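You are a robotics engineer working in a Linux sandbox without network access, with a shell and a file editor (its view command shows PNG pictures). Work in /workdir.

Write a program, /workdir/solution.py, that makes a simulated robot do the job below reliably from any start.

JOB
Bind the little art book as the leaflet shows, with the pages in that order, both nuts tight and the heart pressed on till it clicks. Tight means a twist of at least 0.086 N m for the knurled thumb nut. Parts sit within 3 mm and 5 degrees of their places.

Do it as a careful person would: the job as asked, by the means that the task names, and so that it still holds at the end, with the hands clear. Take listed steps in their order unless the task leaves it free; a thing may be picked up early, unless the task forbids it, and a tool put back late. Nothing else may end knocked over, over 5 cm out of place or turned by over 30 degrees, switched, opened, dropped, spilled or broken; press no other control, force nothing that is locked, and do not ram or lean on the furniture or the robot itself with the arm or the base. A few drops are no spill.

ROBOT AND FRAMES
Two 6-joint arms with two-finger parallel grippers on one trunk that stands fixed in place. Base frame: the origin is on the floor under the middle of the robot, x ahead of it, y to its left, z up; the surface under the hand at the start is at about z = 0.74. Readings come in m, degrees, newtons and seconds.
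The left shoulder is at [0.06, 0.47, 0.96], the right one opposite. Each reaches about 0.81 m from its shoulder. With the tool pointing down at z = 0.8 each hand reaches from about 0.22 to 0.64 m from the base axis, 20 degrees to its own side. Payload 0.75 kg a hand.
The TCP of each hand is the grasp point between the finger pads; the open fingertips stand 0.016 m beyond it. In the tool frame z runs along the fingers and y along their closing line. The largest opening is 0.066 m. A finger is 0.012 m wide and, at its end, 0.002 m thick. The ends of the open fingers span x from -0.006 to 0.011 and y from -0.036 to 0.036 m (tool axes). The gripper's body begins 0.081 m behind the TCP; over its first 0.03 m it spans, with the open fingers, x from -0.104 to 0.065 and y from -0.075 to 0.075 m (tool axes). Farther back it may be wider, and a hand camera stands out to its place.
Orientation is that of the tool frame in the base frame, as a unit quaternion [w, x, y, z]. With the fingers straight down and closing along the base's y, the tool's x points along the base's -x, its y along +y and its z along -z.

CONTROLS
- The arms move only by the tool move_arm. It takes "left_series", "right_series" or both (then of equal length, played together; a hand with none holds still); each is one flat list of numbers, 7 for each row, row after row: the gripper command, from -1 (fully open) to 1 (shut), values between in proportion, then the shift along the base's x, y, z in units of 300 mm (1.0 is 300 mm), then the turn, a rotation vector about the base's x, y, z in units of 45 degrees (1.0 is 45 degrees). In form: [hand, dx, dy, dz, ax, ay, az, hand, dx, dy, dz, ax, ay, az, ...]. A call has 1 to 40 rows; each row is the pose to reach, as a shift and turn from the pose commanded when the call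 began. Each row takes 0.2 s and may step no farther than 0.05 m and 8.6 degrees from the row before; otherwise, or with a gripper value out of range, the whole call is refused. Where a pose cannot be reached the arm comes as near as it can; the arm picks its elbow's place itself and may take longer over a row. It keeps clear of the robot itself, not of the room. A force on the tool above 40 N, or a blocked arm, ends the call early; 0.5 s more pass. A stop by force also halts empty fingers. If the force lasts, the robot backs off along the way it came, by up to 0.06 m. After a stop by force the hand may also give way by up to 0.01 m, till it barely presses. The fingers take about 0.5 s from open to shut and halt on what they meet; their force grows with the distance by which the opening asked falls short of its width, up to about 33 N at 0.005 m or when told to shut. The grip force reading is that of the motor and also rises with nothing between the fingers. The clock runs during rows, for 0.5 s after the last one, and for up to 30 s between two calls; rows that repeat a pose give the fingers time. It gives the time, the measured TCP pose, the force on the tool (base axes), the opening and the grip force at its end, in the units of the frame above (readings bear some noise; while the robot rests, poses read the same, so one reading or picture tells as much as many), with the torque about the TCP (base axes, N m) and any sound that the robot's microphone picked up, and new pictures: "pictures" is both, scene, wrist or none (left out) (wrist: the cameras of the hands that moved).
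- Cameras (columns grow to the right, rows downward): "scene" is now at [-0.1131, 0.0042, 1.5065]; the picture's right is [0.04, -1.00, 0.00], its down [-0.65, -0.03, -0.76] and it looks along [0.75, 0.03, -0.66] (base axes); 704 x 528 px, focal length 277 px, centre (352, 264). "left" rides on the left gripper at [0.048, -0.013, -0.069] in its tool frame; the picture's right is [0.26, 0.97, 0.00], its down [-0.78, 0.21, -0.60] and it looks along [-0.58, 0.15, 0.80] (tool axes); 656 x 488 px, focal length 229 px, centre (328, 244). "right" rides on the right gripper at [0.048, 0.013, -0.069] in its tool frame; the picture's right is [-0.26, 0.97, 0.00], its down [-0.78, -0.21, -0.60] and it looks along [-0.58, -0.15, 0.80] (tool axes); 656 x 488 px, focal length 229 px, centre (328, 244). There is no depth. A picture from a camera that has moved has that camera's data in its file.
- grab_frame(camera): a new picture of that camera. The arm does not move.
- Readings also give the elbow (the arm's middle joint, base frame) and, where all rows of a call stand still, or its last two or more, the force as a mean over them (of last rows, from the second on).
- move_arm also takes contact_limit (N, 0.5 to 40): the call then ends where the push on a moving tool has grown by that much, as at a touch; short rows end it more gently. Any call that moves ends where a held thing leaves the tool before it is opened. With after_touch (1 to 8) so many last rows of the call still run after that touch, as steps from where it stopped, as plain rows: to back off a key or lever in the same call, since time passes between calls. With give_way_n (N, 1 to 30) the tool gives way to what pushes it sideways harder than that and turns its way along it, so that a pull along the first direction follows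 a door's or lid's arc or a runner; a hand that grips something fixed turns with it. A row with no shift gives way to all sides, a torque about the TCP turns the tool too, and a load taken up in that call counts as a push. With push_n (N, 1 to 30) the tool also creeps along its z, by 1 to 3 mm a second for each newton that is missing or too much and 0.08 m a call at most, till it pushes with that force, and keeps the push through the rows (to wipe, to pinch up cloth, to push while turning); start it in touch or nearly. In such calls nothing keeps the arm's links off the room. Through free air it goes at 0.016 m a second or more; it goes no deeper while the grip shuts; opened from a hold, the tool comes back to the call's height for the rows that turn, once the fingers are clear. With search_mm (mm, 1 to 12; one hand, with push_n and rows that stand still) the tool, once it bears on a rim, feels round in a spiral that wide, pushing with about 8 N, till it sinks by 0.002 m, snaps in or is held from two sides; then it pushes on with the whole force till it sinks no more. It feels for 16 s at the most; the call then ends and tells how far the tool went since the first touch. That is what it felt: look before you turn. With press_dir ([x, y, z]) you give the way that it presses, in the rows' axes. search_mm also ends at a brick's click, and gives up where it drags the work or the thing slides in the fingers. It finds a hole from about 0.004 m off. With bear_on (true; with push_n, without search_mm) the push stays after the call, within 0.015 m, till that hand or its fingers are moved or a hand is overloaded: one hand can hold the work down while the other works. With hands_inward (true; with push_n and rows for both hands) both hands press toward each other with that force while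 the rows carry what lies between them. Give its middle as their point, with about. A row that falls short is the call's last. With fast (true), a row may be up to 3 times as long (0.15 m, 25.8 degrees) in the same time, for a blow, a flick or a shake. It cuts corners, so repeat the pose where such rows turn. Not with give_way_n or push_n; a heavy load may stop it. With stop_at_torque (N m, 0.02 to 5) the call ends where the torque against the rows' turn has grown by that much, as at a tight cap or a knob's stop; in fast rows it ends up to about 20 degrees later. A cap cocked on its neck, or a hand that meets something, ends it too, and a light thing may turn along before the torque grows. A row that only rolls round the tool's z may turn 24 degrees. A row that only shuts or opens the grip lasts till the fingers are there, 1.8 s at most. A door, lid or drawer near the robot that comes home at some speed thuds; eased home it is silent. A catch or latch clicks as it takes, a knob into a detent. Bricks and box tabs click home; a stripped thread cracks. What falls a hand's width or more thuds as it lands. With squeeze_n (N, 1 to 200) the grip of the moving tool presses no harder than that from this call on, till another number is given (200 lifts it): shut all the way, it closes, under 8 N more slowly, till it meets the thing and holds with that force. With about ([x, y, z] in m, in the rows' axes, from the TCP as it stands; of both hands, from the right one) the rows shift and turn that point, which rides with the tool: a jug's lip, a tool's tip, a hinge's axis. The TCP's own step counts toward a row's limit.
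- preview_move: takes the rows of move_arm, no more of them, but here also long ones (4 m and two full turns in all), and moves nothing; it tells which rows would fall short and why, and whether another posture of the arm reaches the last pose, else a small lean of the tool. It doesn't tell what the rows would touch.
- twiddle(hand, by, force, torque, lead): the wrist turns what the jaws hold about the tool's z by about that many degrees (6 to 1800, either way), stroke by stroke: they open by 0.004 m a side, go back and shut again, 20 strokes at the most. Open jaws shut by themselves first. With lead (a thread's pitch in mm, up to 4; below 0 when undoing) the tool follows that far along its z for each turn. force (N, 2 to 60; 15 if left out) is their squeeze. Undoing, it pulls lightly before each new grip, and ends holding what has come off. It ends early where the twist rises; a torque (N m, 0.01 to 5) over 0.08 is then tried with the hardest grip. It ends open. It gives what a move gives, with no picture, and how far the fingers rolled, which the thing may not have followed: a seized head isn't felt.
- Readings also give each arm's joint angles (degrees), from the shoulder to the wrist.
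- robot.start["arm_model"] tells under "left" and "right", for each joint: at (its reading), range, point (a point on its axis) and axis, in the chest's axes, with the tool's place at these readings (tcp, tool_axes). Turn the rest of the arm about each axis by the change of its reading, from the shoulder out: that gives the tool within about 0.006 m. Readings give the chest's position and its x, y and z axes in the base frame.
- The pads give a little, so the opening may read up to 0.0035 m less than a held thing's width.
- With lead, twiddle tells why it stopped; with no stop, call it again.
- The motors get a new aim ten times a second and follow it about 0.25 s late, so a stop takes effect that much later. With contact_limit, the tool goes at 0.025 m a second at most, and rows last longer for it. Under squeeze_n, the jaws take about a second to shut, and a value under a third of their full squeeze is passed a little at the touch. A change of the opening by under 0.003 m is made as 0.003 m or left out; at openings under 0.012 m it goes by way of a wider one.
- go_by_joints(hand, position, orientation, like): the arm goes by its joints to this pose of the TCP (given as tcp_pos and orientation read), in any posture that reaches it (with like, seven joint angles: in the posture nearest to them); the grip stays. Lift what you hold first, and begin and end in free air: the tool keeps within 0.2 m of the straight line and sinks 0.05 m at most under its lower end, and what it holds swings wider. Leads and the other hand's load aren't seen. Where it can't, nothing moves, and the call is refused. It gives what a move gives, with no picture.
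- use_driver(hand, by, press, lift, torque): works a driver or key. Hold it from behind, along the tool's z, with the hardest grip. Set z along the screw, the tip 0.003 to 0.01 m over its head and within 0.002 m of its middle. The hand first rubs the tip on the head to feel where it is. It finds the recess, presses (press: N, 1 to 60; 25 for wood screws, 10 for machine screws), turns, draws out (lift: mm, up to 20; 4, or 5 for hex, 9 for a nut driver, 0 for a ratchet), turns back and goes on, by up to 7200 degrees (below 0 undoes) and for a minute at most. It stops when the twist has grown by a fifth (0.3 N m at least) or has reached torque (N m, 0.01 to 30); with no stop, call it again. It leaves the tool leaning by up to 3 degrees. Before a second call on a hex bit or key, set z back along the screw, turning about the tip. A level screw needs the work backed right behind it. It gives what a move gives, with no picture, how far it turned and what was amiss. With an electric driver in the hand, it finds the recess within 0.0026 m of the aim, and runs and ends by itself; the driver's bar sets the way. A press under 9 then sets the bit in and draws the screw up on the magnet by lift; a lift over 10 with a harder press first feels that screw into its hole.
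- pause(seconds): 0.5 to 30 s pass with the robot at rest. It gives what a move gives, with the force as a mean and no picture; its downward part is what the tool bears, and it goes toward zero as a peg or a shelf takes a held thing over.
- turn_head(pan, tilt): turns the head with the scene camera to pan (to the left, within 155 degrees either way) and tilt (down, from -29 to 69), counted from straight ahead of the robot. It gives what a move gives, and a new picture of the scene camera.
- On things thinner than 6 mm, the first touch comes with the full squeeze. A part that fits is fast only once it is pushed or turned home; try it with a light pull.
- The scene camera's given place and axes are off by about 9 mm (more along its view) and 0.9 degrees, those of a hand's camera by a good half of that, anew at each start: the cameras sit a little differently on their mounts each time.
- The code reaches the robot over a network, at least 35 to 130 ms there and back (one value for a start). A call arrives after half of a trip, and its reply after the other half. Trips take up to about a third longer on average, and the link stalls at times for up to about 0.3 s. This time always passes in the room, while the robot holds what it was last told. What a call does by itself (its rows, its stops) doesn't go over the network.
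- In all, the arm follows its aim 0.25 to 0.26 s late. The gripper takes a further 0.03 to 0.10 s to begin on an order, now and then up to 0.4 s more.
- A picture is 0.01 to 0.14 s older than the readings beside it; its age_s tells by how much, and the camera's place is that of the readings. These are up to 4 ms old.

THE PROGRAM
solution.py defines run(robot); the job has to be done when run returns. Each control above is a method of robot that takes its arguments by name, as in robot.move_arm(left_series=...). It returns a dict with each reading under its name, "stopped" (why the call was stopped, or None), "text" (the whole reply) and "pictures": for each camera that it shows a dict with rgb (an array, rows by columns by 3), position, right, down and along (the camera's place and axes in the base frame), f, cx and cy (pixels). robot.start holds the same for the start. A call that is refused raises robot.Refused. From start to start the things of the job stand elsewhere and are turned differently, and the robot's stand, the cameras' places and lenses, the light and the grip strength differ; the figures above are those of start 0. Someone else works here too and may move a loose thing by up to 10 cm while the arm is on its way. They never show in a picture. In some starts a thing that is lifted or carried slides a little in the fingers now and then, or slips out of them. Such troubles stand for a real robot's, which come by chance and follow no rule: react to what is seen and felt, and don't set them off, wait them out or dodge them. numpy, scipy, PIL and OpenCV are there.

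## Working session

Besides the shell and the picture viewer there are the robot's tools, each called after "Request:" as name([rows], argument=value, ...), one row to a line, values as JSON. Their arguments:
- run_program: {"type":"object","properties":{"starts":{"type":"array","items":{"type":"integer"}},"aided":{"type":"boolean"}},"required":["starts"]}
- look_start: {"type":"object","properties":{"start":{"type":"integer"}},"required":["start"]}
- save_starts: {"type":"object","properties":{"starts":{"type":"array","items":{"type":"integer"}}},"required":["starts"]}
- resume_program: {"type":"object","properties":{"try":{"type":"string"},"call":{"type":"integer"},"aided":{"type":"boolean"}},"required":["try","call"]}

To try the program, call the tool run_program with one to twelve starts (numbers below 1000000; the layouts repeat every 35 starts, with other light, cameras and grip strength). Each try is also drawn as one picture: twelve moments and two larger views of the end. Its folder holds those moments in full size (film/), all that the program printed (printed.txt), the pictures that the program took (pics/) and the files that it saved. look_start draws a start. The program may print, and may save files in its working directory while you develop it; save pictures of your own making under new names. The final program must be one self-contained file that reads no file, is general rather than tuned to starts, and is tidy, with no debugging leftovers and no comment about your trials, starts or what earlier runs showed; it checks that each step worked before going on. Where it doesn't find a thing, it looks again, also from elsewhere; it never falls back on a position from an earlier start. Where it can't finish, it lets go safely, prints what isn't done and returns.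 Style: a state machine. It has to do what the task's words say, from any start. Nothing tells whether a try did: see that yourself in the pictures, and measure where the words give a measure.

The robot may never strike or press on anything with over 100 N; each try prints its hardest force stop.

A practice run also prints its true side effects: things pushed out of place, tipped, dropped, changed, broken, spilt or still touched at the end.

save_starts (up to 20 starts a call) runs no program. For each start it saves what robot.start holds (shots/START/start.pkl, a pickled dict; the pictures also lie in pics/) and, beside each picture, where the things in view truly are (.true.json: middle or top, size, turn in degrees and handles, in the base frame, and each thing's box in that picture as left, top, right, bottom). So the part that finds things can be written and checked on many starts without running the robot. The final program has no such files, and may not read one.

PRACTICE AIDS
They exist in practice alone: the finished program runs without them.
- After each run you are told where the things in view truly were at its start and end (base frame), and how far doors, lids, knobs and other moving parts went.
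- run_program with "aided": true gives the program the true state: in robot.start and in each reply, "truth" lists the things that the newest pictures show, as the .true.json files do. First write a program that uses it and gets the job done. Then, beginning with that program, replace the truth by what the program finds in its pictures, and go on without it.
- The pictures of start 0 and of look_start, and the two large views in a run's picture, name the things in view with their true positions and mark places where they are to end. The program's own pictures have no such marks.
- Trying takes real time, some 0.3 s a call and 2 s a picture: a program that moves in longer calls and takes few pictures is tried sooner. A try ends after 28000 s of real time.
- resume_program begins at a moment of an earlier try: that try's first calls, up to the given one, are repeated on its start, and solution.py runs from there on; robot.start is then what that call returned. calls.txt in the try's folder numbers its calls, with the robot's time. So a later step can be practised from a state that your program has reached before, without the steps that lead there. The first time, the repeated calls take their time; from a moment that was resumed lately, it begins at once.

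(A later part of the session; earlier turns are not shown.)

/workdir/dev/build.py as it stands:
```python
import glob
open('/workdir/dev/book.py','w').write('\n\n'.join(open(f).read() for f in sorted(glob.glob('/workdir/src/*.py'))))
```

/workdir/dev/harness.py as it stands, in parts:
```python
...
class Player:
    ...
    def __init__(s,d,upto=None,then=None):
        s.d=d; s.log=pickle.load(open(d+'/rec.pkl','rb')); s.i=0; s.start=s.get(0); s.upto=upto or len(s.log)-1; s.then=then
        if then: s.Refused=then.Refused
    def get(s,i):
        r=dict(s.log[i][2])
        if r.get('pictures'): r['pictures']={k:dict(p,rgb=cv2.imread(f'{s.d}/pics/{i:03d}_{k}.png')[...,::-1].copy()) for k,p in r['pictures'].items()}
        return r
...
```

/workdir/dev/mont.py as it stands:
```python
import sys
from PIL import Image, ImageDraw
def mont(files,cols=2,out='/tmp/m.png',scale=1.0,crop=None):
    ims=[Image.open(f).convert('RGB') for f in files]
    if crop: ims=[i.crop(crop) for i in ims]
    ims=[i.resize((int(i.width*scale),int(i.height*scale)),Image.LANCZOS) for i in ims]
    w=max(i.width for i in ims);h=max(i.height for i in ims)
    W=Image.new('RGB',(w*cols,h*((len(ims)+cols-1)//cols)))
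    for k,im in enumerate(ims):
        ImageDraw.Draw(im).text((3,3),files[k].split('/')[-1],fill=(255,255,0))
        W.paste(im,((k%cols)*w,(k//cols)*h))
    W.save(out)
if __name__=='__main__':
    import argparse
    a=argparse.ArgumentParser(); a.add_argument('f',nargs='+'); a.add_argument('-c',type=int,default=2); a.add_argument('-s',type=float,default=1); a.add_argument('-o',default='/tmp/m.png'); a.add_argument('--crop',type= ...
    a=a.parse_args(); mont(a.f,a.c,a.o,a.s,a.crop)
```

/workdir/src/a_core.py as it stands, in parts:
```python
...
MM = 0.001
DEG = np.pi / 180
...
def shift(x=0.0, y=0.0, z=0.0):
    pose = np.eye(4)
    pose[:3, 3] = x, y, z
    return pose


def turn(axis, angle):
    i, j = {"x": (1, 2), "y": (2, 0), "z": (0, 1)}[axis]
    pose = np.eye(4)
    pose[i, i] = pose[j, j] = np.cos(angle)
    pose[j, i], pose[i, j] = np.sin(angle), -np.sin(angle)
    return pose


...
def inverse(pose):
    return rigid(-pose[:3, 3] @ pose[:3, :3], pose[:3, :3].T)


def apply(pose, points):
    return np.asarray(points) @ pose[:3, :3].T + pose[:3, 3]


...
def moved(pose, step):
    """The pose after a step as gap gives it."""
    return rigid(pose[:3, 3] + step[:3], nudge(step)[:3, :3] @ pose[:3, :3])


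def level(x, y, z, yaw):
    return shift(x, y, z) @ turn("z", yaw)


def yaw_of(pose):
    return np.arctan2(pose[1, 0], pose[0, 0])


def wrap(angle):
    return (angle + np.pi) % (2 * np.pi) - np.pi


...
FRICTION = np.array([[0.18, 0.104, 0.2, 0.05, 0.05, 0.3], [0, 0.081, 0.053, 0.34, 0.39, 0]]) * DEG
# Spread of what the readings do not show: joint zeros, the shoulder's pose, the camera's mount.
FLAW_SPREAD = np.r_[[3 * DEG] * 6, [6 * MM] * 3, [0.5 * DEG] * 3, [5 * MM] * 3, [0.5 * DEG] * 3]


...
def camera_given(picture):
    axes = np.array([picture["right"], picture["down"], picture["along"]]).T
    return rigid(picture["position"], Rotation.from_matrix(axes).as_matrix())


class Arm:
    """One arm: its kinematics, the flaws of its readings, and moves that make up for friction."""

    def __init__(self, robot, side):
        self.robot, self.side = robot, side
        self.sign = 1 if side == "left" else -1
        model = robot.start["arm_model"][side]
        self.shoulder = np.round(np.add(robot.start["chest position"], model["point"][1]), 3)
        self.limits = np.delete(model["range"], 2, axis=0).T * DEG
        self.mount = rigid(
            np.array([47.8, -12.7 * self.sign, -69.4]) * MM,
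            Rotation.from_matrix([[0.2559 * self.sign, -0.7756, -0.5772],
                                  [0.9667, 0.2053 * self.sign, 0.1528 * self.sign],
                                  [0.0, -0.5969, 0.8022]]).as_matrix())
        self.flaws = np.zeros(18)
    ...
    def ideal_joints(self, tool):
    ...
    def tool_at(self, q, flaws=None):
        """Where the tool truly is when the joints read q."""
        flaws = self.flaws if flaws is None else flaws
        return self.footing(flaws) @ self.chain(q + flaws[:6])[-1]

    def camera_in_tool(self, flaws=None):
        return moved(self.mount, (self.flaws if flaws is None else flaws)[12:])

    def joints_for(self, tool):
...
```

```bash
cd /workdir && python3 - <<'E'
import glob,json,collections
c=collections.Counter()
import pickle
for s in range(20):
    d=json.load(open(f'shots/{s}/pics/'+[f for f in __import__('os').listdir(f'shots/{s}/pics') if 'scene' in f and 'true' in f][0]))
    T=d if isinstance(d,list) else d.get('things',d)
    for t in T: c[(t['name'],tuple(t['foot_top_z']))]+=1
print(c)
E
cat > src/b_parts.py <<'E'
# ---------------------------------------------------------------------------------------------
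# The parts
# ---------------------------------------------------------------------------------------------

MAT_TOP, RAIL_TOP = 0.746, 0.753
POSTS = np.array([[-36.0, 0.0, 0.0], [36.0, 0.0, 0.0]]) * MM
PAGE_ORDER = "blue", "purple", "pink", "orange", "yellow", "green", "red"

# Colours as multiples of the mat's grey, and how much their brightness varies.
PALETTE = {
    "blue": (0.78, 1.27, 1.92, 0.3), "purple": (1.04, 0.62, 1.36, 0.3), "pink": (2.22, 1.13, 1.59, 0.3),
    "orange": (2.01, 1.11, 0.48, 0.3), "yellow": (2.2, 1.89, 0.61, 0.25), "green": (0.74, 1.3, 0.68, 0.3),
    "red": (1.74, 0.53, 0.48, 0.3), "white": (2.4, 2.33, 2.16, 0.2), "dark": (0.55, 0.55, 0.56, 0.2),
    "crimson": (1.85, 0.4, 0.75, 0.3), "brass": (1.2, 0.85, 0.3, 0.4),
    "mat": (1.0, 1.0, 1.0, 0.2), "wood": (1.62, 1.33, 0.93, 0.25), "black": (0.2, 0.2, 0.2, 0.3),
}


def circle(x, y, radius, corners):
    angles = np.linspace(0, 2 * np.pi, corners, endpoint=False)
    return np.c_[x + radius * np.cos(angles), y + radius * np.sin(angles)]


class Shape:
    """The top face of a flat part, from outlines in mm. A board's origin is between its two holes,
    with x along the spine and y toward it."""

    def __init__(self, rim, thickness, holes=(), symmetry=1):
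        self.thickness, self.symmetry = thickness * MM, symmetry
        self.outlines = [np.array(rim) * MM] + [hole[::-1] * MM for hole in holes]
        self.middle = np.r_[(self.outlines[0].min(0) + self.outlines[0].max(0)) / 2, 0]
        self.size = np.ptp(self.outlines[0], axis=0)
        points, tangents = [], []
        for outline in self.outlines:
            for start, side in zip(outline, np.roll(outline, -1, axis=0) - outline):
                count = int(np.linalg.norm(side) / (4.5 * MM)) + 1
                points += [np.r_[start + side * (k + 0.5) / count, 0] for k in range(count)]
                tangents += [np.r_[side / np.linalg.norm(side), 0]] * count
        self.points, self.tangents = np.array(points), np.array(tangents)


def board(width, thickness, holes=True):
    rim = [[-55, 9 - width], [55, 9 - width], [55, 9], [-55, 9]]
    return Shape(rim, thickness, [circle(x, 0, 3.1, 8) for x in (-36, 36) if holes], 2 if width == 18 else 1)


PAGE, SPACER, BACK_COVER = board(58, 3.0), board(18, 4.0), board(58, 3.0, holes=False)


@dataclass(eq=False)
class Part:
    name: str
    shape: Shape
    colour: str
    pose: np.ndarray = None
E
cat > src/c_vision.py <<'E'
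# ---------------------------------------------------------------------------------------------
# Seeing
# ---------------------------------------------------------------------------------------------

# Two convex pieces of a finger in the tool's frame (mm), y counted outward from its pad.
FINGER_PIECES = (
    [[-1.3, 0, 15.7], [8.7, 0, 15.7], [8.2, 6, 11.2], [-23, 6, -54.5], [5.5, 4, -34.5], [24, 28, -53.5], [-35, 24, -71]],
    [[-11, 5.5, 0], [27, 20, -48], [28.5, 26, -47.5], [29, 8, -50.5], [26.5, 26, -54], [-9, 6, -66], [18, 27, -68.5],
     [-12, 5, -80], [-38, 40, -98.5]])


def likeness(colours, name):
    """For colours relative to the mat: the odds that they show that entry of the palette."""
    def traits(rgb):
        red, green, blue = np.moveaxis(np.log(np.asarray(rgb, np.float32) + 0.15), -1, 0)
        return red - green, blue - green, (red + green + blue) / 3

    seen, odds = traits(colours), {}
    for entry, (*rgb, spread) in PALETTE.items():
        misses = [(a - b) / s for a, b, s in zip(seen, traits(rgb), (0.12, 0.12, spread))]
        odds[entry] = (1 + sum(miss**2 for miss in misses) / 6) ** -4
    return odds[name] / (sum(odds.values()) + 0.002)


class Head:
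    """The scene camera; its flaws are a shift and a turn."""

    spread = np.r_[[10 * MM] * 3, [1 * DEG] * 3]

    def __init__(self):
        self.flaws = np.zeros(6)

    @staticmethod
    def camera_at(given, flaws):
        return moved(given, flaws)


class View:
    """A picture, with the head or arm that took it."""

    def __init__(self, picture, bearer):
        self.bearer, self.rgb = bearer, picture["rgb"]
        self.focal, self.centre = picture["f"], np.array([picture["cx"], picture["cy"]]) - 0.5
        self.stance = camera_given(picture)
        self.clear = np.ones(self.rgb.shape[:2], np.uint8)
        if isinstance(bearer, Arm):
            self.stance = bearer.ideal_joints(self.stance @ inverse(bearer.mount))
            mount = inverse(bearer.camera_in_tool())
            for piece, side in itertools.product(FINGER_PIECES, (1, -1)):
                self.hide(apply(mount, (np.array(piece) * MM + [0, bearer.opening / 2, 0]) * [1, side, 1]), 5)

    @property
    def camera(self):
        return self.bearer.camera_at(self.stance, self.bearer.flaws)

    def pixels(self, points):
        """Project points that are given in the camera's frame."""
        return self.focal * points[..., :2] / np.maximum(points[..., 2:], 4 * MM) + self.centre

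    def hide(self, corners, margin):
        """Mask a convex body, given by its corners in the camera's frame."""
        hull = cv2.convexHull(np.round(self.pixels(corners)).astype(np.int32))
        cv2.fillConvexPoly(self.clear, hull, 0)
        cv2.polylines(self.clear, [hull], True, 0, 2 * margin)

    def sample(self, pixels):
        """Colours relative to the mat at a grid of pixels, and whether these are in clear sight."""
        grid = np.clip(pixels, -99, 9999).astype(np.float32)
        colours = cv2.remap(self.rgb.astype(np.float32), grid, None, cv2.INTER_CUBIC, borderMode=cv2.BORDER_REPLICATE)
        return np.maximum(colours, 0) / self.bearer.grey, cv2.remap(self.clear, grid, None, cv2.INTER_NEAREST) > 0


def mat_grey(views):
    """The colour of the mat in the pictures of one camera: the commonest grey on the table."""
    grid = np.stack(np.meshgrid(np.arange(0.3, 0.66, 0.004), np.arange(-0.3, 0.55, 0.004), MAT_TOP), -1)[:, :, 0]
    greys = []
    for view in views:
        view.bearer.grey = np.ones(3, np.float32)
        colours, clear = view.sample(view.pixels(apply(inverse(view.camera), grid)))
        top = colours.max(-1)
        greys.append(colours[clear & (top - colours.min(-1) < 0.22 * top) & (top > 65) & (top < 165)])
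    return np.median(np.concatenate(greys), axis=0)


@dataclass
class Edges:
    """Points of a part, and for each a line in a picture on which it has been seen."""
    view: View
    points: np.ndarray
    pixels: np.ndarray
    normals: np.ndarray
    weights: np.ndarray
    expected: int

    def misses(self, seen):
        """The weighted misses in pixels, for the part at that pose in the camera's frame."""
        return ((self.view.pixels(apply(seen, self.points)) - self.pixels) * self.normals).sum(1) * self.weights


def find_edges(view, part, pose, reach):
    """Search for a part's outline within reach pixels of where that pose puts it."""
    shape, seen = part.shape, inverse(view.camera) @ pose
    points = apply(seen, shape.points)
    pixels = view.pixels(points)
    along = view.pixels(apply(seen, shape.points + 0.1 * MM * shape.tangents)) - pixels
    normals = np.c_[-along[:, 1], along[:, 0]] / (np.linalg.norm(along, axis=1, keepdims=True) + 1e-9)
    blur = max(1.2, reach / 5)
    step = blur / 3
    offsets = step * np.arange(-int(reach / step) - 7, int(reach / step) + 8)
    colours, clear = view.sample(pixels[:, None] + offsets[:, None] * normals[:, None])
    leaving = -7.5 * gaussian_filter1d(likeness(colours, part.colour), 3, axis=1, order=1)
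    contrast = np.linalg.norm(gaussian_filter1d(colours, 1.2, axis=1, order=1), axis=2)
    clear = cv2.erode(clear.astype(np.uint8), np.ones((1, 9), np.uint8))
    score = np.maximum(leaving, 0) * contrast * clear
    rows, best = np.arange(len(points)), 7 + (score * np.exp(-(offsets / reach) ** 2 / 2))[:, 7:-7].argmax(1)
    before, peak, after = (score[rows, best + k] for k in (-1, 0, 1))
    found = (leaving[rows, best] > 0.35) & (np.minimum(before, after) > 0) & (peak > np.maximum(before, after))
    offset = offsets[best] + step * (after - before) / np.maximum(2 * (2 * peak - before - after), 1e-9)
    # Where a side face shows beside the top face, the edge is less sure.
    flank = ((view.pixels(points - shape.thickness * seen[:3, 2]) - pixels) * normals).sum(1)
    weights = 1 / np.hypot(blur / 4, 0.6 * np.maximum(flank, 0))
    in_sight = (clear[:, len(offsets) // 2] > 0) & (points[:, 2] > 20 * MM)
    found &= points[:, 2] > 20 * MM
    return Edges(view, shape.points[found], (pixels + offset[:, None] * normals)[found], normals[found],
                 weights[found], in_sight.sum())


def adjust(misses, start, spread, centre=0.0, rounds=3):
    """Robust least squares. Returns the values and their covariance."""
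    values = np.array(start, float)
    for _ in range(rounds):
        miss = misses(values)
        slopes = np.array([misses(values + 1e-5 * unit) - miss for unit in np.eye(len(values))]).T / 1e-5
        step = np.zeros(len(values))
        for scale in (4.0, 2.0, 2.0):
            trust = 1 / (1 + ((miss + slopes @ step) / scale) ** 2)
            covariance = np.linalg.inv((slopes.T * trust) @ slopes + np.diag(np.asarray(spread) ** -2.0))
            step = -covariance @ (slopes.T @ (trust * miss) + (values - centre) / np.square(spread))
        values += step
    return values, covariance


def slid(pose, step):
    """A pose after a shift (step[:2]) and a turn (step[2]) in its own plane."""
    return pose @ level(step[0], step[1], 0, step[2])


def calibrate(views, parts, reaches):
    """Fit the flaws of the arms and cameras, and the poses of parts at rest, to all the pictures."""
    bearers = list(dict.fromkeys(view.bearer for view in views))
    cuts = np.cumsum([len(bearer.flaws) for bearer in bearers])
    spread = np.concatenate([bearer.spread for bearer in bearers] + [[20 * MM, 20 * MM, 0.2]] * len(parts))
    for reach in reaches:
        found = {view: [(k, edges) for k, part in enumerate(parts)
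                        for edges in [find_edges(view, part, part.pose, reach)] if len(edges.points) > 8]
                 for view in views}
        cameras = {}

        def unpack(values):
            *flaws, steps = np.split(values, cuts)
            return dict(zip(bearers, flaws)), [slid(p.pose, step) for p, step in zip(parts, steps.reshape(-1, 3))]

        def misses(values):
            flaws, poses = unpack(values)
            result = []
            for view, sightings in found.items():
                key = view, flaws[view.bearer].tobytes()
                if key not in cameras:
                    cameras[key] = inverse(view.bearer.camera_at(view.stance, flaws[view.bearer]))
                result += [edges.misses(cameras[key] @ poses[k]) for k, edges in sightings]
            return np.concatenate(result)

        start = np.concatenate([bearer.flaws for bearer in bearers] + [np.zeros(3 * len(parts))])
        values, covariance = adjust(misses, start, spread, rounds=1)
        miss = misses(values)
        flaws, poses = unpack(values)
        for bearer in bearers:
            bearer.flaws = flaws[bearer]
        for part, pose in zip(parts, poses):
            part.pose = pose
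    return miss, covariance, found


class Plan:
    """A level patch of the table seen from straight above, pieced together from several views."""

    def __init__(self, views, low, high, z, cell):
        self.low, self.z, self.cell = np.array(low[:2]), z, cell
        xs, ys = (np.arange(a, b, cell) for a, b in zip(low[:2], high[:2]))
        self.grid = np.stack(np.meshgrid(xs, ys, z), -1)[:, :, 0]
        total, weight = np.zeros(self.grid.shape, np.float32), np.zeros(self.grid.shape[:2], np.float32)
        for view in views:
            camera = view.camera
            points = apply(inverse(camera), self.grid)
            colours, clear = view.sample(view.pixels(points))
            distances = np.linalg.norm(points, axis=2)
            share = clear * (points[..., 2] > 20 * MM) * ((camera[2, 3] - z) / distances**2 / 5) ** 4
            total, weight = total + colours * share[..., None], weight + share
        self.known = weight > 1e-5
        self.colours = (total / np.maximum(weight, 1e-9)[..., None]).astype(np.float32)

    def stamp(self, shape, yaw, radius):
        """The top face of a shape, turned by yaw about its middle, as a picture."""
        picture = np.zeros((2 * radius + 1, 2 * radius + 1), np.uint8)
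        outlines = [((outline - shape.middle[:2]) @ turn("z", yaw)[:2, :2].T / self.cell + radius) * 16
                    for outline in shape.outlines]
        return cv2.fillPoly(picture, [np.round(outline).astype(np.int32) for outline in outlines], 1, shift=4)

    def spot(self, part, count=1):
        """The best places for a part: its colour inside its outline, and not round it. Gives (score, pose)."""
        shape, known = part.shape, self.known.astype(np.float32)
        like = likeness(self.colours, part.colour).astype(np.float32) * known
        band = max(2, round(5 * MM / self.cell))
        radius = int(np.linalg.norm(shape.size) / 2 / self.cell) + band + 1
        disc = cv2.getStructuringElement(cv2.MORPH_ELLIPSE, (2 * band + 1,) * 2)
        best, best_yaw = np.full(like.shape, -1.0), np.zeros(like.shape)
        for yaw in np.arange(0, 2 * np.pi / shape.symmetry, max(6 * DEG, 2.5 / radius)):
            face = self.stamp(shape, yaw, radius)
            score = 0
            for sign, zone in (1, face - cv2.erode(face, disc, iterations=2)), (-1, cv2.dilate(face, disc) - face):
                kernel = (zone / zone.sum()).astype(np.float32)
                alike, seen = (cv2.filter2D(a, -1, kernel, borderType=cv2.BORDER_CONSTANT) for a in (like, known))
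                score = score + sign * alike / np.maximum(seen, 0.7 if sign > 0 else 0.3)
            best, best_yaw = np.maximum(best, score), np.where(score > best, yaw, best_yaw)
        places = []
        for _ in range(count):
            cell = np.unravel_index(best.argmax(), best.shape)
            pose = level(*self.grid[cell], best_yaw[cell]) @ shift(*-shape.middle)
            places.append((best[cell], pose))
            local = apply(inverse(pose), self.grid) - shape.middle
            best[(abs(local[..., :2]) < shape.size * 0.9).all(-1)] = -1
        return places
E
python3 - <<'E'
import re
p='/workdir/src/a_core.py'; s=open(p).read()
s=s.replace('''# Spread of what the readings do not show: joint zeros, the shoulder's pose, the camera's mount.
FLAW_SPREAD = np.r_[[3 * DEG] * 6, [6 * MM] * 3, [0.5 * DEG] * 3, [5 * MM] * 3, [0.5 * DEG] * 3]
''','')
s=s.replace('''make up for friction."""

    def __init__''','''make up for friction."""

    # The flaws are what the readings do not show: joint zeros, the shoulder's pose, the camera's mount.
    spread = np.r_[[3 * DEG] * 6, [6 * MM] * 3, [0.5 * DEG] * 3, [5 * MM] * 3, [0.5 * DEG] * 3]

    def __init__''')
s=s.replace('''    def camera_in_tool(self, flaws=None):
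        return moved(self.mount, (self.flaws if flaws is None else flaws)[12:])
''','''    def camera_in_tool(self):
        return moved(self.mount, self.flaws[12:])

    def camera_at(self, q, flaws):
        return self.tool_at(q, flaws) @ moved(self.mount, flaws[12:])
''')
open(p,'w').write(s)
E
python3 dev/build.py
cat > dev/cal1.py <<'E'
import sys; sys.path.insert(0,'/workdir/dev')
from book import *
from harness import Player
import time,pickle
def load(d):
    P=Player(d); arms={s:Arm(P,s) for s in('left','right')}; head=Head(); views=[]
    scene=View(P.start['pictures']['scene'],head)
    for i,(n,kw,r) in enumerate(P.log):
        if n=='grab_frame': views.append(View(P.get(i)['pictures'][kw['camera']],arms[kw['camera']]))
    return P,arms,head,scene,views
def setup(d,verbose=False):
    P,arms,head,scene,views=load(d)
    for b in(head,*arms.values()): b.grey=mat_grey([v for v in [scene]+views if v.bearer is b])
    t=time.time()
    plan=Plan([scene],(.2,-.45),(.8,.75),RAIL_TOP+.003,.003)
    pages=[Part(c,PAGE,c) for c in PAGE_ORDER]; sc=[]
    for p in pages: s,p.pose=plan.spot(p)[0]; sc.append(s)
    if verbose: print(d,'grey',[b.grey.round() for b in(head,*arms.values())],'scores',np.round(sc,2),round(time.time()-t,1))
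    return P,arms,head,scene,views,pages
if __name__=='__main__':
  for s in sys.argv[1:]:
    P,arms,head,scene,views,pages=setup(f'runs/012_start{s}',True)
    t=time.time()
    for r in(40,30,20,12,6,3,2):
        miss,cov,found=calibrate([scene]+views,pages,[r]); print(r,len(miss),np.median(abs(miss)).round(2),end=' | ')
    print(round(time.time()-t,1))
    for a in arms.values(): print(a.side,(a.flaws/np.r_[[DEG]*6,[MM]*3,[DEG]*3,[MM]*3,[DEG]*3]).round(1))
    T=[t for t in P.start['truth'] if t['name']=='painted page']
    for p in pages:
        c=apply(p.pose,PAGE.middle); t=min(T,key=lambda t:np.linalg.norm(np.array(t['centre'])-c)); print(((c-t['centre'])[:2]*1000).round(1),round(wrap(yaw_of(p.pose)-t['yaw']*DEG)/DEG,1),end=' ')
    print()
E
python3 dev/cal1.py 0 4 7 10 11 14
```

```text
Counter({('painted page', (0.753, 0.759)): 140, ('spacer strip', (0.753, 0.757)): 140, ('back cover', (0.746, 0.807)): 20, ('front cover', (0.753, 0.761)): 20})[ WARN:0@0.397] global loadsave.cpp:275 findDecoder imread_('runs/012_start0/pics/006_left.png'): can't open/read file: check file path/integrity
Traceback (most recent call last):
  File "/workdir/dev/cal1.py", line 22, in <module>
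    P,arms,head,scene,views,pages=setup(f'runs/012_start{s}',True)
                                  ~~~~~^^^^^^^^^^^^^^^^^^^^^^^^^^^
  File "/workdir/dev/cal1.py", line 12, in setup
    P,arms,head,scene,views=load(d)
                            ~~~~^^^
  File "/workdir/dev/cal1.py", line 9, in load
    if n=='grab_frame': views.append(View(P.get(i)['pictures'][kw['camera']],arms[kw['camera']]))
                                          ~~~~~^^^
  File "/workdir/dev/harness.py", line 27, in get
    if r.get('pictures'): r['pictures']={k:dict(p,rgb=cv2.imread(f'{s.d}/pics/{i:03d}_{k}.png')[...,::-1].copy()) for k,p in r['pictures'].items()}
                                                      ~~~~~~~~~~~~~~~~~~~~~~~~~~~~~~~~~~~~~~~~~^^^^^^^^^^
TypeError: 'NoneType' object is not subscriptable
```

```bash
cd /workdir && head -12 runs/012_start0/calls.txt | cut -c1-150; python3 - <<'E'
import pickle
L=pickle.load(open('/workdir/runs/012_start0/rec.pkl','rb'))
for i,(n,kw,r) in enumerate(L[:12]): print(i,n,r.get('taken'), r.get('text','')[:0])
print(L[6][2]['text'][:600])
E
```

```text
1 0.8 s go_by_joints
2 4.5 s move_arm
3 5.3 s go_by_joints
4 9.1 s move_arm
5 11.4 s move_arm
6 11.5 s grab_frame
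7 14.6 s move_arm
8 14.7 s grab_frame
9 20.1 s move_arm
10 20.1 s grab_frame
11 22.1 s move_arm
12 22.1 s grab_frame
0 start None 
1 go_by_joints None 
2 move_arm None 
3 go_by_joints None 
4 move_arm None 
5 move_arm None 
6 grab_frame  
7 move_arm None 
8 grab_frame  
9 move_arm None 
10 grab_frame  
11 move_arm None 
taken
```

```bash
cd /workdir && for s in 0 4 7 10 11 14; do echo $s $(grep grab runs/012_start$s/calls.txt | cut -d' ' -f1 | tr '\n' ' '); echo "   " $(ls runs/012_start$s/pics/*.png | sed 's/.*\///; s/_.*//' | tr '\n' ' '); done; du -sh runs/012_start0/*
```

```text
0 6 8 10 12 14 16 18 20 22 24 26 28 73 75 77 79 81 83 85 87
    000 000 000 008 010 013 015 018 021 023 026 028 030 033 035 090 092 095 097 100 102 105 107
4 6 8 10 12 14 16 18 20 22 24 26 28 30 32 34 36 87 89 91 93 95 97 99
    000 000 000 007 010 013 015 018 020 023 025 027 030 032 035 037 039 042 044 105 107 110 112 115 117 119
7 6 8 10 12 14 16 18 20 22 24 26 28 30 32 34 36 89 91 93 95 97 99 101 103 105
    000 000 000 007 010 013 015 018 020 023 025 028 030 033 035 038 040 043 045 109 111 114 116 119 121 123 126 128
10 6 8 10 12 14 16 18 20 22 24 26 28 30 77 79 81 83 85 87 89 91 93 95 97
    000 000 000 008 010 013 015 018 020 023 025 028 030 032 035 037 093 095 098 100 103 105 107 110 112 114 117
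11 6 8 10 12 14 16 18 20 22 24 26 28 30 75 77 79 81 83 85 87 89 91 93 95
    000 000 000 008 010 013 015 018 020 023 025 028 030 032 035 037 091 093 096 098 101 103 105 108 110 112 115
14 6 8 10 12 14 16 18 20 22 24 26 28 30 84 86 88 90 92 94 96 98 100 102
    000 000 000 008 010 013 015 018 020 023 025 028 030 032 035 037 101 103 106 108 111 113 116 118 120 123
4.0K	runs/012_start0/calls.txt
2.2M	runs/012_start0/film
1.1M	runs/012_start0/film.png
4.0K	runs/012_start0/notes.txt
11M	runs/012_start0/pics
0	runs/012_start0/printed.txt
524K	runs/012_start0/rec.pkl
4.0K	runs/012_start0/solution.py
```

```bash
cd /workdir && python3 - <<'E'
p='/workdir/dev/harness.py'; s=open(p).read()
s=s.replace("""s.i=0; s.start=s.get(0)""","""s.i=0; s.index(); s.start=s.get(0)""")
s=s.replace("""    def get(s,i):""","""    def index(s):
        import glob
        s.files={}
        for cam in('left','right','scene'):
            fs=sorted(glob.glob(f'{s.d}/pics/*_{cam}.png'),key=lambda f:int(os.path.basename(f).split('_')[0]))
            ids=[i for i,(n,kw,r) in enumerate(s.log) if cam in (r.get('pictures') or {})]
            if len(fs)!=len(ids): print('picture count differs',cam,len(fs),len(ids))
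            s.files.update({(i,cam):f for i,f in zip(ids,fs)})
    def get(s,i):""")
s=s.replace("""cv2.imread(f'{s.d}/pics/{i:03d}_{k}.png')""","""cv2.imread(s.files[i,k])""")
open(p,'w').write(s)
E
python3 dev/cal1.py 0 4 7 10 11 14
```

```text
runs/012_start0 grey [array([107., 106., 110.], dtype=float32), array([110., 103., 102.], dtype=float32), array([107., 100.,  99.], dtype=float32)] scores [0.77 0.76 0.76 0.58 0.55 0.77 0.75] 4.9
40 3628 0.49 | 30 4450 0.22 | 20 4537 0.19 | 12 4542 0.23 | 6 4496 0.46 | 3 4274 0.43 | 2 4116 0.41 | 2.0
left [  0.1  -0.1   0.   -1.1   1.9  -0.7  -2.1   0.5   2.3   0.2   0.2  -0.
 -10.6   3.9   4.7   0.7  -0.1   0. ]
right [-0.8 -0.3  0.2  3.4  1.8 -1.2  0.2 -1.2  1.4  0.3  0.5 -0.   3.1  0.
  2.  -0.1 -0.2 -0. ]
[-9.4  4.2] -179.4 [-9.4  3.7] 0.6 [-8.3  3.9] -179.5 [-9.4  3.9] 0.5 [-8.4  3.4] 0.5 [-9.4  3.6] -179.5 [-9.5  4.2] 0.5 
runs/012_start4 grey [array([100.,  92.,  91.], dtype=float32), array([115., 109., 107.], dtype=float32), array([101.,  97.,  96.], dtype=float32)] scores [0.7  0.69 0.68 0.56 0.61 0.7  0.78] 4.9
40 3196 1.66 | 30 4114 0.58 | 20 4294 0.26 | 12 4257 0.27 | 6 4156 0.51 | 3 3949 0.48 | 2 3725 0.45 | 2.1
left [-0.4 -0.7 -0.1  3.7 -2.1 -0.2 -2.7 -2.6  0.2 -0.1  0.6  0.  -5.8  1.4
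  2.3 -0.2 -0.3  0. ]
right [  2.9   3.1   2.6  -3.   -6.5   4.6   0.7   5.    9.7   1.2   1.    0.1
   9.9 -27.2 -34.1  -0.6  -1.1   0.4]
[ 3.6 -9.6] 179.6 [ 5.3 -8.9] -0.4 [ -0.2 -10.2] 179.6 [  5.2 -11. ] -0.3 [-0.3 -9.6] -0.3 [ 3.6 -9. ] 179.6 [ 5.2 -9.5] 179.8 
runs/012_start7 grey [array([86., 81., 83.], dtype=float32), array([93., 91., 95.], dtype=float32), array([78., 79., 86.], dtype=float32)] scores [0.74 0.79 0.75 0.59 0.5  0.83 0.71] 5.0
40 4143 0.72 | 30 5130 0.26 | 20 5306 0.23 | 12 5272 0.32 | 6 5201 0.64 | 3 4833 0.58 | 2 4436 0.53 | 2.3
left [-1.8  0.6 -0.1  6.3  0.   0.2  0.5  2.8 -0.8 -0.2 -0.5  0.  -0.3  0.6
 -2.1  0.3 -1.  -0. ]
right [ 0.6 -0.6  0.3 -2.2  0.3  1.2  2.   0.6  1.3 -0.2  0.6  0.  -3.3  3.1
 -4.8 -0.3 -0.   0. ]
[ 0.6 -2.1] 0.4 [ 0.7 -1.3] 0.4 [-0.3 -2.2] -179.7 [ 0.3 -2. ] 0.4 [-0.3 -2.3] 0.3 [ 0.7 -2.3] 0.3 [ 0.4 -2.5] 0.5 
runs/012_start10 grey [array([81., 83., 88.], dtype=float32), array([84., 87., 92.], dtype=float32), array([ 97., 100., 106.], dtype=float32)] scores [0.74 0.85 0.68 0.71 0.65 0.81 0.77] 5.0
40 4085 0.61 | 30 5280 0.21 | 20 5462 0.2 | 12 5500 0.28 | 6 5344 0.6 | 3 4989 0.55 | 2 4584 0.51 | 2.2
left [-0.5 -0.7  0.2  3.  -1.6  3.2 -4.6  0.4  1.1  0.1  0.7  0.  -0.5  1.8
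 -2.4 -0.3 -0.  -0.1]
right [-0.5 -0.1 -0.3 -0.2  2.3 -1.5 -1.9 -1.2  2.5  0.1  0.8 -0.   1.3  4.7
  1.2  0.3 -0.8 -0.1]
[-3.4 -4.1] 179.1 [-1.5 -2.9] -0.9 [-7.  -3.3] 179.1 [-2.  -5.6] -1.0 [-7.  -2.1] -0.8 [-3.3 -2.8] 179.1 [-1.9 -4.2] -0.9 
runs/012_start11 grey [array([117., 116., 111.], dtype=float32), array([105., 104., 100.], dtype=float32), array([106., 103., 103.], dtype=float32)] scores [0.7  0.75 0.66 0.61 0.59 0.77 0.73] 5.0
40 4093 0.85 | 30 5322 0.22 | 20 5705 0.19 | 12 5706 0.22 | 6 5643 0.42 | 3 5390 0.4 | 2 5114 0.37 | 2.2
left [-0.9 -0.1 -0.2  2.8 -1.7  0.  -4.6  2.3  0.7 -0.1  0.2  0.   7.3 -1.
 -2.1 -0.2 -0.4 -0. ]
right [-0.4  0.4 -0.1  1.6 -2.3 -3.3 -4.3 -1.8  0.9  0.2 -0.  -0.   6.6  1.8
  7.8  0.1  0.3 -0.1]
[2.5 0.6] -179.7 [2.2 0.9] 0.2 [2.  0.7] -179.7 [2.1 1.4] 0.2 [2.  0.9] 0.3 [2.4 0.9] -179.7 [2.1 0.6] 0.3 
runs/012_start14 grey [array([97., 95., 91.], dtype=float32), array([102.,  96.,  90.], dtype=float32), array([102.,  97.,  91.], dtype=float32)] scores [0.72 0.77 0.73 0.61 0.55 0.8  0.74] 5.0
40 4713 0.49 | 30 5321 0.19 | 20 5437 0.18 | 12 5519 0.23 | 6 5491 0.45 | 3 5225 0.41 | 2 4972 0.39 | 2.2
left [-0.2 -0.2 -0.3  1.3 -0.3  1.6 -0.3  3.8  2.4 -0.1  0.4 -0.  -1.8  5.4
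  4.8  0.9  0.1 -0.1]
right [-1.4  0.2  0.3  4.5 -0.   1.9  0.2 -2.3  3.5  0.2 -0.2 -0.   4.2 -2.8
  0.8  0.1 -0.2  0.1]
[0.7 2.1] 179.7 [1.4 3. ] -0.4 [-0.4  1.7] 179.6 [1.4 1.6] -0.4 [-0.7  2.4] -0.4 [0.6 2.7] -0.3 [1.3 2.3] -0.3 
```

```bash
cd /workdir && cat >> src/c_vision.py <<'E'


def fit(views, part, pose, reaches=(8, 4, 2), spread=(15 * MM, 15 * MM, 0.2)):
    """Refine a level part's pose. Also gives the number of edge points that agree, and their share."""
    cameras = [inverse(view.camera) for view in views]
    for reach in reaches:
        found = [find_edges(view, part, pose, reach) for view in views]

        def misses(step):
            return np.concatenate([edges.misses(camera @ slid(pose, step)) for edges, camera in zip(found, cameras)])

        step, _ = adjust(misses, np.zeros(3), spread, rounds=1)
        agreeing = np.sum(abs(misses(step)) < 2.5)
        pose = slid(pose, step)
    return pose, agreeing, agreeing / max(1, sum(edges.expected for edges in found))


def half_turned(part, pose):
    return pose @ shift(*part.shape.middle) @ turn("z", np.pi) @ shift(*-part.shape.middle)
E
python3 dev/build.py
cat > dev/cal2.py <<'E'
from cal1 import *
def full(s):
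    P,arms,head,scene,views,pages=setup(f'runs/012_start{s}')
    allv=[scene]+views
    calibrate(allv,pages,[40,30,20,12,6])
    for p in pages: p.pose=max((fit(views,p,q,(2,)) for q in(p.pose,half_turned(p,p.pose))),key=lambda r:r[1])[0]
    plan=Plan(views+[scene],(.2,-.45),(.8,.75),RAIL_TOP+.004,.002)
    sp=[Part('spacer',SPACER,'white') for _ in range(7)]
    pl=plan.spot(sp[0],9); print('spacer scores',np.round([a for a,b in pl],2))
    for p,(sc,q) in zip(sp,pl): p.pose=q
    miss,cov,found=calibrate(allv,pages+sp,[12,6,3,2,2])
    return P,arms,head,scene,views,pages,sp,miss,cov,found
if __name__=='__main__':
  for s in sys.argv[1:]:
    P,arms,head,scene,views,pages,sp,miss,cov,found=full(s)
    print(s,len(miss),np.median(abs(miss)).round(2))
    U=np.r_[[DEG]*6,[MM]*3,[DEG]*3,[MM]*3,[DEG]*3]; np.set_printoptions(linewidth=200,suppress=True)
    for k,a in enumerate(arms.values()): print(a.side,(a.flaws/U).round(1)); print('   sd',(np.sqrt(np.diag(cov))[6+18*k:24+18*k]/U).round(1))
    T=P.start['truth']
    for p in pages+sp:
        c=apply(p.pose,p.shape.middle); t=min(T,key=lambda t:np.linalg.norm(np.array(t['centre'])-c)); print(((c-t['centre'])[:2]*1000).round(1),round(wrap(yaw_of(p.pose)-t['yaw']*DEG)/DEG,1),end=' ')
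    print()
    plan=Plan(views+[scene],(.2,-.45),(.8,.75),RAIL_TOP+.002,.001)
    im=np.clip(plan.colours*100,0,255).astype(np.uint8).transpose(1,0,2)[::-1,::-1]
    cv2.imwrite(f'/tmp/plan{s}.png',im[...,::-1])
    for v in views: v.rgb=None
    pickle.dump(dict(flaws=[b.flaws for b in(head,*arms.values())],poses=[p.pose for p in pages+sp]),open(f'/tmp/cal{s}.pkl','wb'))
E
python3 dev/cal2.py 0 4 7 10 11 14; python3 dev/mont.py /tmp/plan{0,4,7,10,11,14}.png -c 2 -s 0.75
```

```text
spacer scores [0.81 0.81 0.8  0.77 0.77 0.6  0.59 0.49 0.41]
0 7707 0.34
left [  0.1  -0.1   0.1  -1.1   1.9  -0.7  -1.9   0.1   2.2   0.2   0.2  -0.  -10.7   4.    4.5   0.7  -0.    0. ]
   sd [0.6 0.  0.  0.  0.  0.5 4.3 3.3 0.1 0.  0.  0.5 0.1 0.3 0.1 0.  0.  0.5]
right [-0.8 -0.4  0.2  3.5  1.9 -1.3  0.8 -1.2 -0.4  0.3  0.3 -0.   3.2  0.1  2.7 -0.1 -0.3 -0. ]
   sd [0.6 0.  0.  0.  0.  0.5 4.4 3.3 0.2 0.  0.  0.5 0.1 0.4 0.1 0.  0.  0.5]
[-9.3  4.3] 0.5 [-9.2  3.7] 0.5 [-8.   4.3] 0.5 [-9.3  4. ] 0.5 [-8.   3.5] 0.5 [-9.2  3.6] 0.5 [-9.4  4.3] 0.5 [-7.4  4. ] -179.6 [-7.2  3.8] -179.5 [-7.2  3.6] -179.5 [-7.2  4.4] -179.5 [-7.1  4.2] -179.5 [-7.1  3.6] -179.5 [-7.1  4. ] -179.5 
spacer scores [0.47 0.41 0.4  0.39 0.36 0.31 0.3  0.3  0.29]
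4 5645 0.46
left [ 0.1 -0.6 -0.1  3.7 -2.1 -0.1 -3.7 -2.7  0.4 -0.1  0.6 -0.  -5.8  1.4  2.5 -0.1 -0.3  0. ]
   sd [0.6 0.  0.  0.  0.  0.5 4.  3.3 0.1 0.  0.  0.5 0.1 0.4 0.1 0.  0.  0.5]
right [  3.1  -0.4   3.2  -1.8  -2.5   5.2   5.5   4.3 -16.2   1.2  -0.8   0.1   7.9 -22.4 -20.5  -1.   -1.4   0.4]
   sd [0.6 0.2 0.1 0.1 0.2 0.5 4.8 3.3 2.4 0.2 0.1 0.5 0.2 0.7 1.7 0.1 0.1 0.5]
[  2.5 -13.3] -1.0 [  5.6 -11.7] -0.9 [ -4.7 -13.8] -1.0 [  5.4 -15.7] -0.9 [ -4.7 -12.3] -0.9 [  2.5 -11.8] -0.9 [  5.5 -13.3] -0.8 [132.6  84.3] 173.5 [ -7.9 -14. ] 179.1 [ 162.5 -129. ] 175.7 [142.1 198.2] 174.0 [ -19.  -318.2] 88.7 [  13.7 -314.6] 88.6 [  20.4 -321.7] 89.1 
spacer scores [0.75 0.74 0.73 0.71 0.71 0.68 0.63 0.5  0.48]
7 8989 0.39
left [-1.9  0.7 -0.2  6.3  0.   0.2  0.1  2.3 -0.5 -0.2 -0.6  0.1 -0.4  0.5 -1.7  0.3 -1.  -0. ]
   sd [0.6 0.  0.  0.  0.  0.5 4.2 3.2 0.1 0.  0.  0.5 0.1 0.4 0.1 0.  0.  0.5]
right [ 0.7 -0.7  0.3 -2.2  0.4  1.2  2.4  0.2 -0.1 -0.3  0.4  0.  -3.5  3.  -4.8 -0.3  0.   0. ]
   sd [0.6 0.1 0.  0.  0.  0.5 4.5 3.2 0.3 0.  0.  0.5 0.1 0.4 0.1 0.  0.  0.5]
[ 0.7 -2.5] 0.5 [ 0.5 -1.7] 0.5 [ 0.3 -2.3] 0.4 [ 0.1 -2.1] 0.5 [ 0.3 -2.6] 0.4 [ 0.8 -2.7] 0.4 [ 0.2 -2.9] 0.6 [ 0.3 -2.2] -179.6 [ 0.2 -2.4] -179.6 [ 0.2 -2. ] -179.6 [ -34.4 -371.9] 92.1 [ 0.2 -2.7] -179.6 [ 0.3 -1.9] -179.5 [   2.1 -362.4] 91.0 
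spacer scores [0.71 0.7  0.67 0.66 0.53 0.49 0.48 0.39 0.36]
10 9019 0.47
left [-0.5 -0.6  0.2  2.9 -1.6  3.2 -4.4  0.1  1.2 -0.   0.6  0.  -0.4  1.7 -2.1 -0.3 -0.  -0.1]
   sd [0.6 0.  0.  0.  0.  0.5 4.5 3.2 0.2 0.  0.  0.5 0.1 0.4 0.1 0.  0.  0.5]
right [-0.4 -0.2 -0.1 -0.2  2.1 -1.5 -1.6 -1.3  1.7 -0.1  0.5 -0.   0.6  4.3  1.1  0.3 -0.6 -0.1]
   sd [0.6 0.  0.  0.  0.  0.5 4.3 3.2 0.2 0.  0.  0.5 0.2 0.4 0.1 0.  0.  0.5]
[-2.5 -4.3] -0.9 [-0.9 -3.1] -0.8 [-5.6 -3.7] -0.8 [-1.3 -5.5] -0.9 [-5.7 -2.5] -0.8 [-2.4 -3.1] -0.8 [-1.2 -4.3] -0.8 [-7.7 -5. ] 179.1 [-7.4 -4. ] 179.1 [-7.5 -4.6] 179.1 [-7.3 -3.6] 179.1 [-7.3 -3.1] 179.1 [-7.4 -2.3] 179.2 [142.3  56. ] -171.8 
spacer scores [0.78 0.72 0.69 0.63 0.53 0.5  0.41 0.4  0.3 ]
11 10228 0.33
left [-1.   0.  -0.3  2.8 -1.7  0.  -4.6  2.   1.  -0.1  0.2  0.   7.3 -0.9 -2.1 -0.2 -0.4 -0. ]
   sd [0.6 0.  0.  0.  0.  0.5 4.4 3.2 0.1 0.  0.  0.5 0.1 0.5 0.1 0.  0.  0.5]
right [-0.4  0.3  0.   1.6 -2.4 -3.4 -4.  -1.9  1.   0.1 -0.1 -0.   6.1  1.5  7.9  0.   0.4 -0.1]
   sd [0.6 0.  0.  0.  0.  0.5 4.4 3.2 0.2 0.  0.  0.5 0.1 0.5 0.1 0.  0.  0.5]
[2.7 0.7] 0.3 [2.2 0.9] 0.3 [2.7 0.9] 0.3 [2.1 1.6] 0.3 [2.6 1. ] 0.4 [2.7 0.9] 0.4 [2.1 0.7] 0.4 [2.7 1.4] -179.7 [3.  1.4] -179.7 [2.9 1.9] -179.7 [3.  0.9] -179.7 [127.3  63.1] -175.3 [3.  1.4] -179.7 [  96.3 -118.1] 76.3 
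spacer scores [0.77 0.77 0.76 0.73 0.69 0.63 0.54 0.42 0.39]
14 10053 0.32
left [-0.3 -0.1 -0.3  1.3 -0.3  1.6 -0.1  3.4  2.  -0.1  0.4 -0.  -1.8  5.4  4.5  0.9  0.1 -0.1]
   sd [0.6 0.  0.  0.  0.  0.5 4.4 3.3 0.1 0.  0.  0.5 0.1 0.4 0.1 0.  0.  0.5]
right [-1.3  0.2  0.3  4.5 -0.   1.9  0.8 -2.7  1.9  0.3 -0.3 -0.   4.  -3.1  0.6  0.  -0.2  0.1]
   sd [0.6 0.  0.  0.  0.  0.5 4.4 3.3 0.2 0.  0.  0.5 0.1 0.4 0.1 0.  0.  0.5]
[1.  1.8] -0.3 [1.7 2.7] -0.3 [-0.   1.7] -0.4 [1.7 1.5] -0.4 [-0.2  2.3] -0.3 [0.9 2.4] -0.3 [1.5 2.1] -0.4 [0.1 1.7] 179.6 [0.1 1.4] 179.6 [0.  0.9] 179.6 [0.1 1.2] 179.6 [0.1 1.9] 179.7 [-0.1  1.4] 179.6 [131.1  83.7] 170.0 
```

View /tmp/m.png

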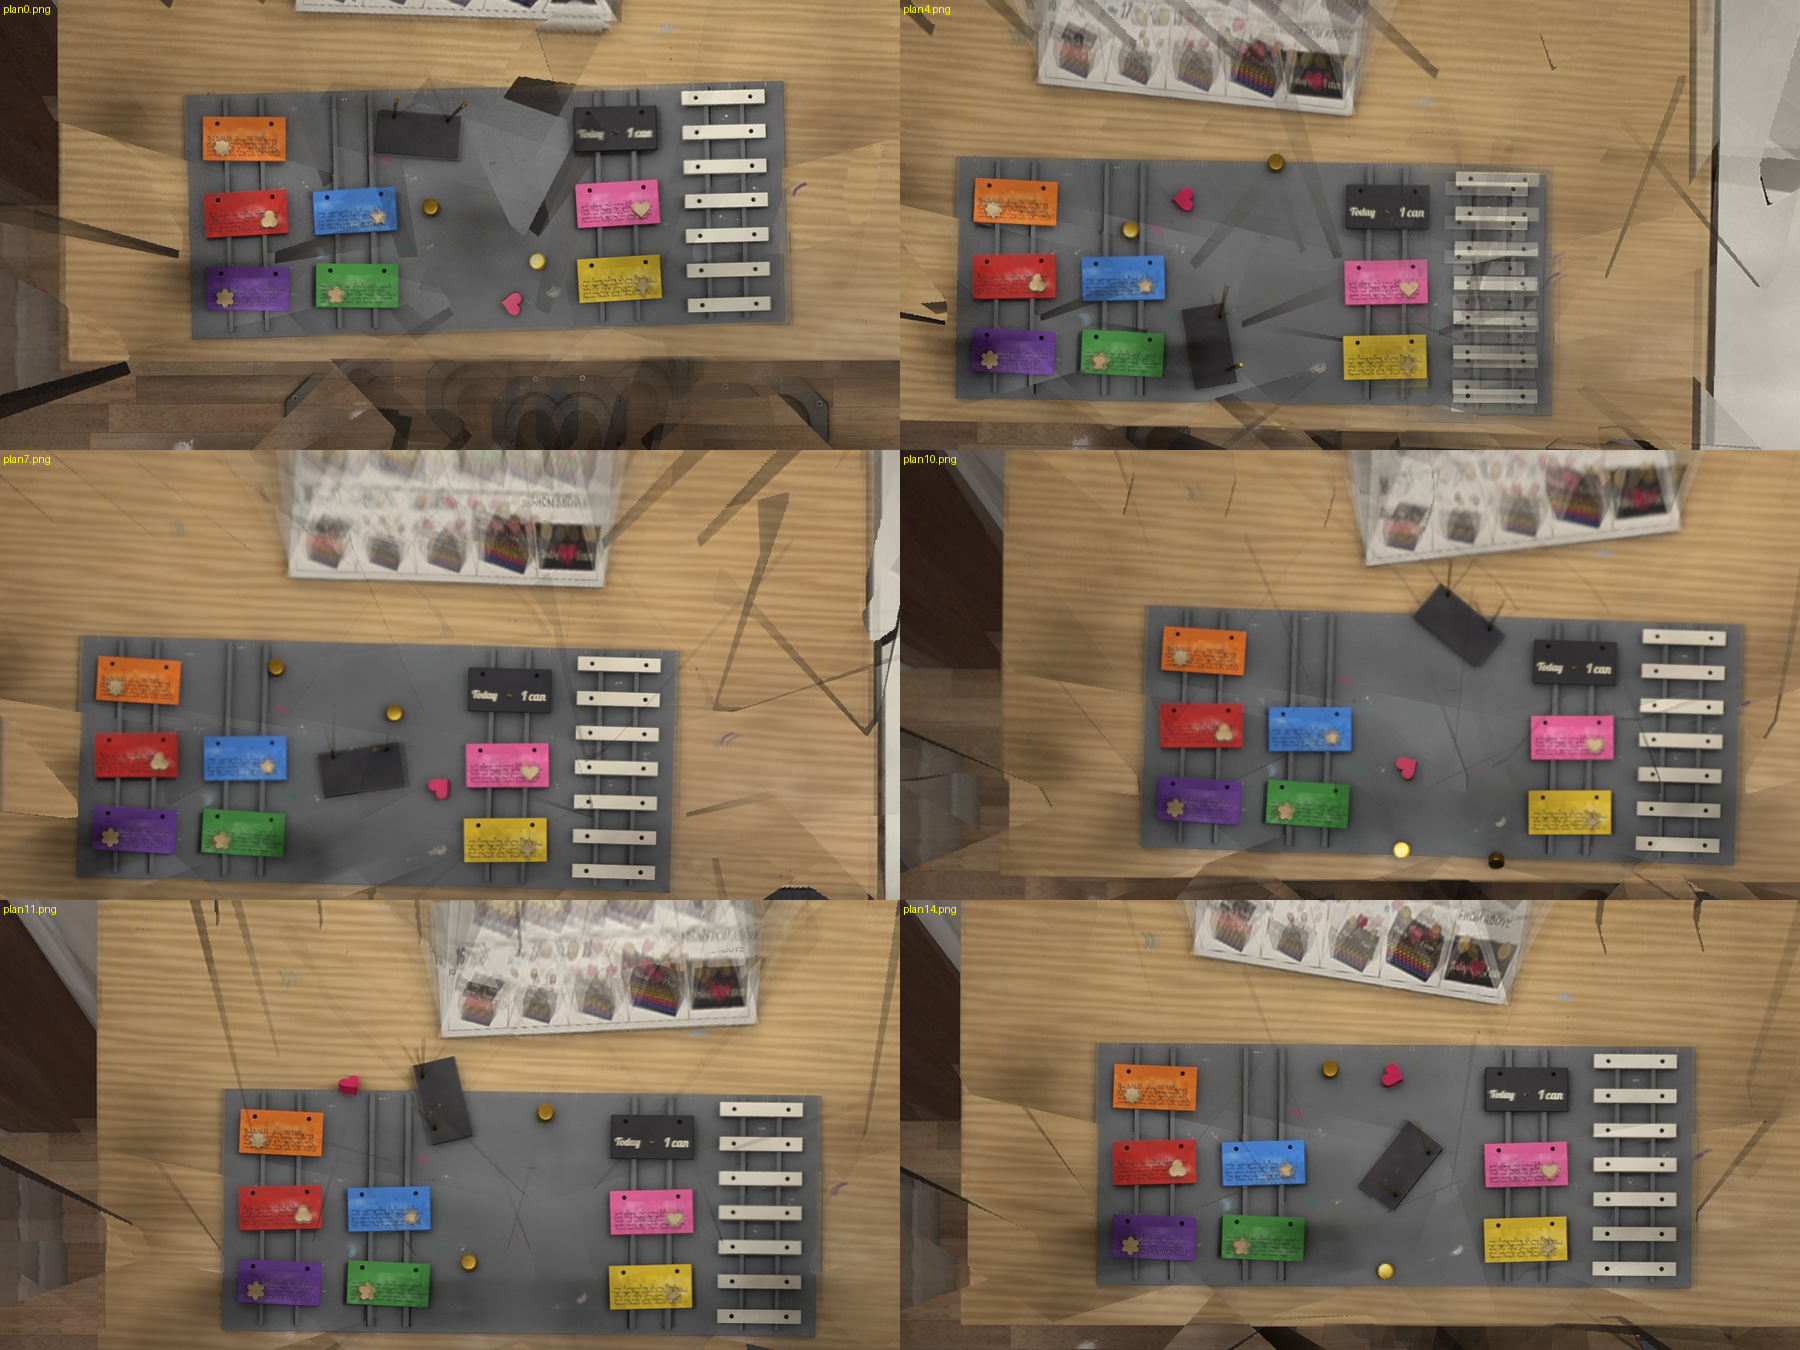

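```bash
cd /workdir && cat > dev/cal3.py <<'E'
from cal1 import *
np.set_printoptions(linewidth=200,suppress=True)
U=np.r_[[DEG]*6,[MM]*3,[DEG]*3,[MM]*3,[DEG]*3]
def draw(v,parts,found=None):
    im=v.rgb.copy(); im[v.clear==0]=(im[v.clear==0]*.5+[0,0,90]).astype(np.uint8)
    for p in parts:
        for o in p.shape.outlines:
            X=apply(inverse(v.camera)@p.pose,np.c_[o,0*o[:,0]])
            if X[:,2].min()>.01: cv2.polylines(im,[np.round(v.pixels(X)*16).astype(np.int32)],True,(0,255,255),1,cv2.LINE_AA,4)
    return im
if __name__=='__main__':
  P,arms,head,scene,views,pages=setup('runs/012_start4')
  R=[v for v in views if v.bearer.side=='right']
  for k,v in enumerate(R): cv2.imwrite(f'/tmp/v{k}.png',draw(v,pages)[...,::-1])
  for r in(60,60,40,40,30,20,12,6):
    miss,cov,found=calibrate([scene]+views,pages,[r]); print(r,sum(len(e.points) for v in R for k,e in found[v]),(arms['right'].flaws/U).round(1))
E
python3 dev/cal3.py; python3 dev/mont.py /tmp/v[0-6].png -c 4 -s .6
```

```text
60 385 [ 0.9  1.2 -3.  -0.8 -0.8  0.6 -0.3 -0.1  5.8 -0.5 -0.5  0.  -7.  -8.4 -0.9  0.2 -0.1  0.1]
60 540 [ 0.6  0.2 -0.2 -0.6 -2.   0.6  2.   2.  -1.1  0.2 -0.2  0.  -2.  -2.5 -3.2 -0.3 -0.4  0. ]
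40 624 [ 0.4 -0.3  0.4 -0.3 -2.3  0.9  1.2 -1.2 -0.4  0.1  0.2  0.  -0.8 -2.6 -3.7 -0.1 -0.5  0. ]
40 617 [ 0.4  0.1  0.2 -0.5 -2.3  0.8  0.1 -1.5  0.2  0.1 -0.1  0.  -1.  -2.4 -3.5 -0.1 -0.5  0. ]
30 666 [ 0.3 -0.2  0.4 -0.3 -2.4  0.9 -0.1 -1.2 -0.4  0.1  0.   0.  -0.9 -2.4 -3.3 -0.1 -0.5  0. ]
20 701 [ 0.3 -0.1  0.4 -0.4 -2.4  0.9 -0.8 -1.1  0.7  0.1 -0.   0.  -0.8 -2.  -3.1 -0.  -0.5  0. ]
12 703 [ 0.2  0.   0.3 -0.4 -2.5  0.9 -1.2 -1.5  1.7  0.1  0.   0.  -1.2 -1.9 -2.6 -0.  -0.4  0. ]
6 695 [ 0.2 -0.1  0.3 -0.3 -2.5  0.8 -1.1 -1.5  2.5  0.1  0.2  0.  -1.2 -1.7 -2.6  0.  -0.4  0. ]
```

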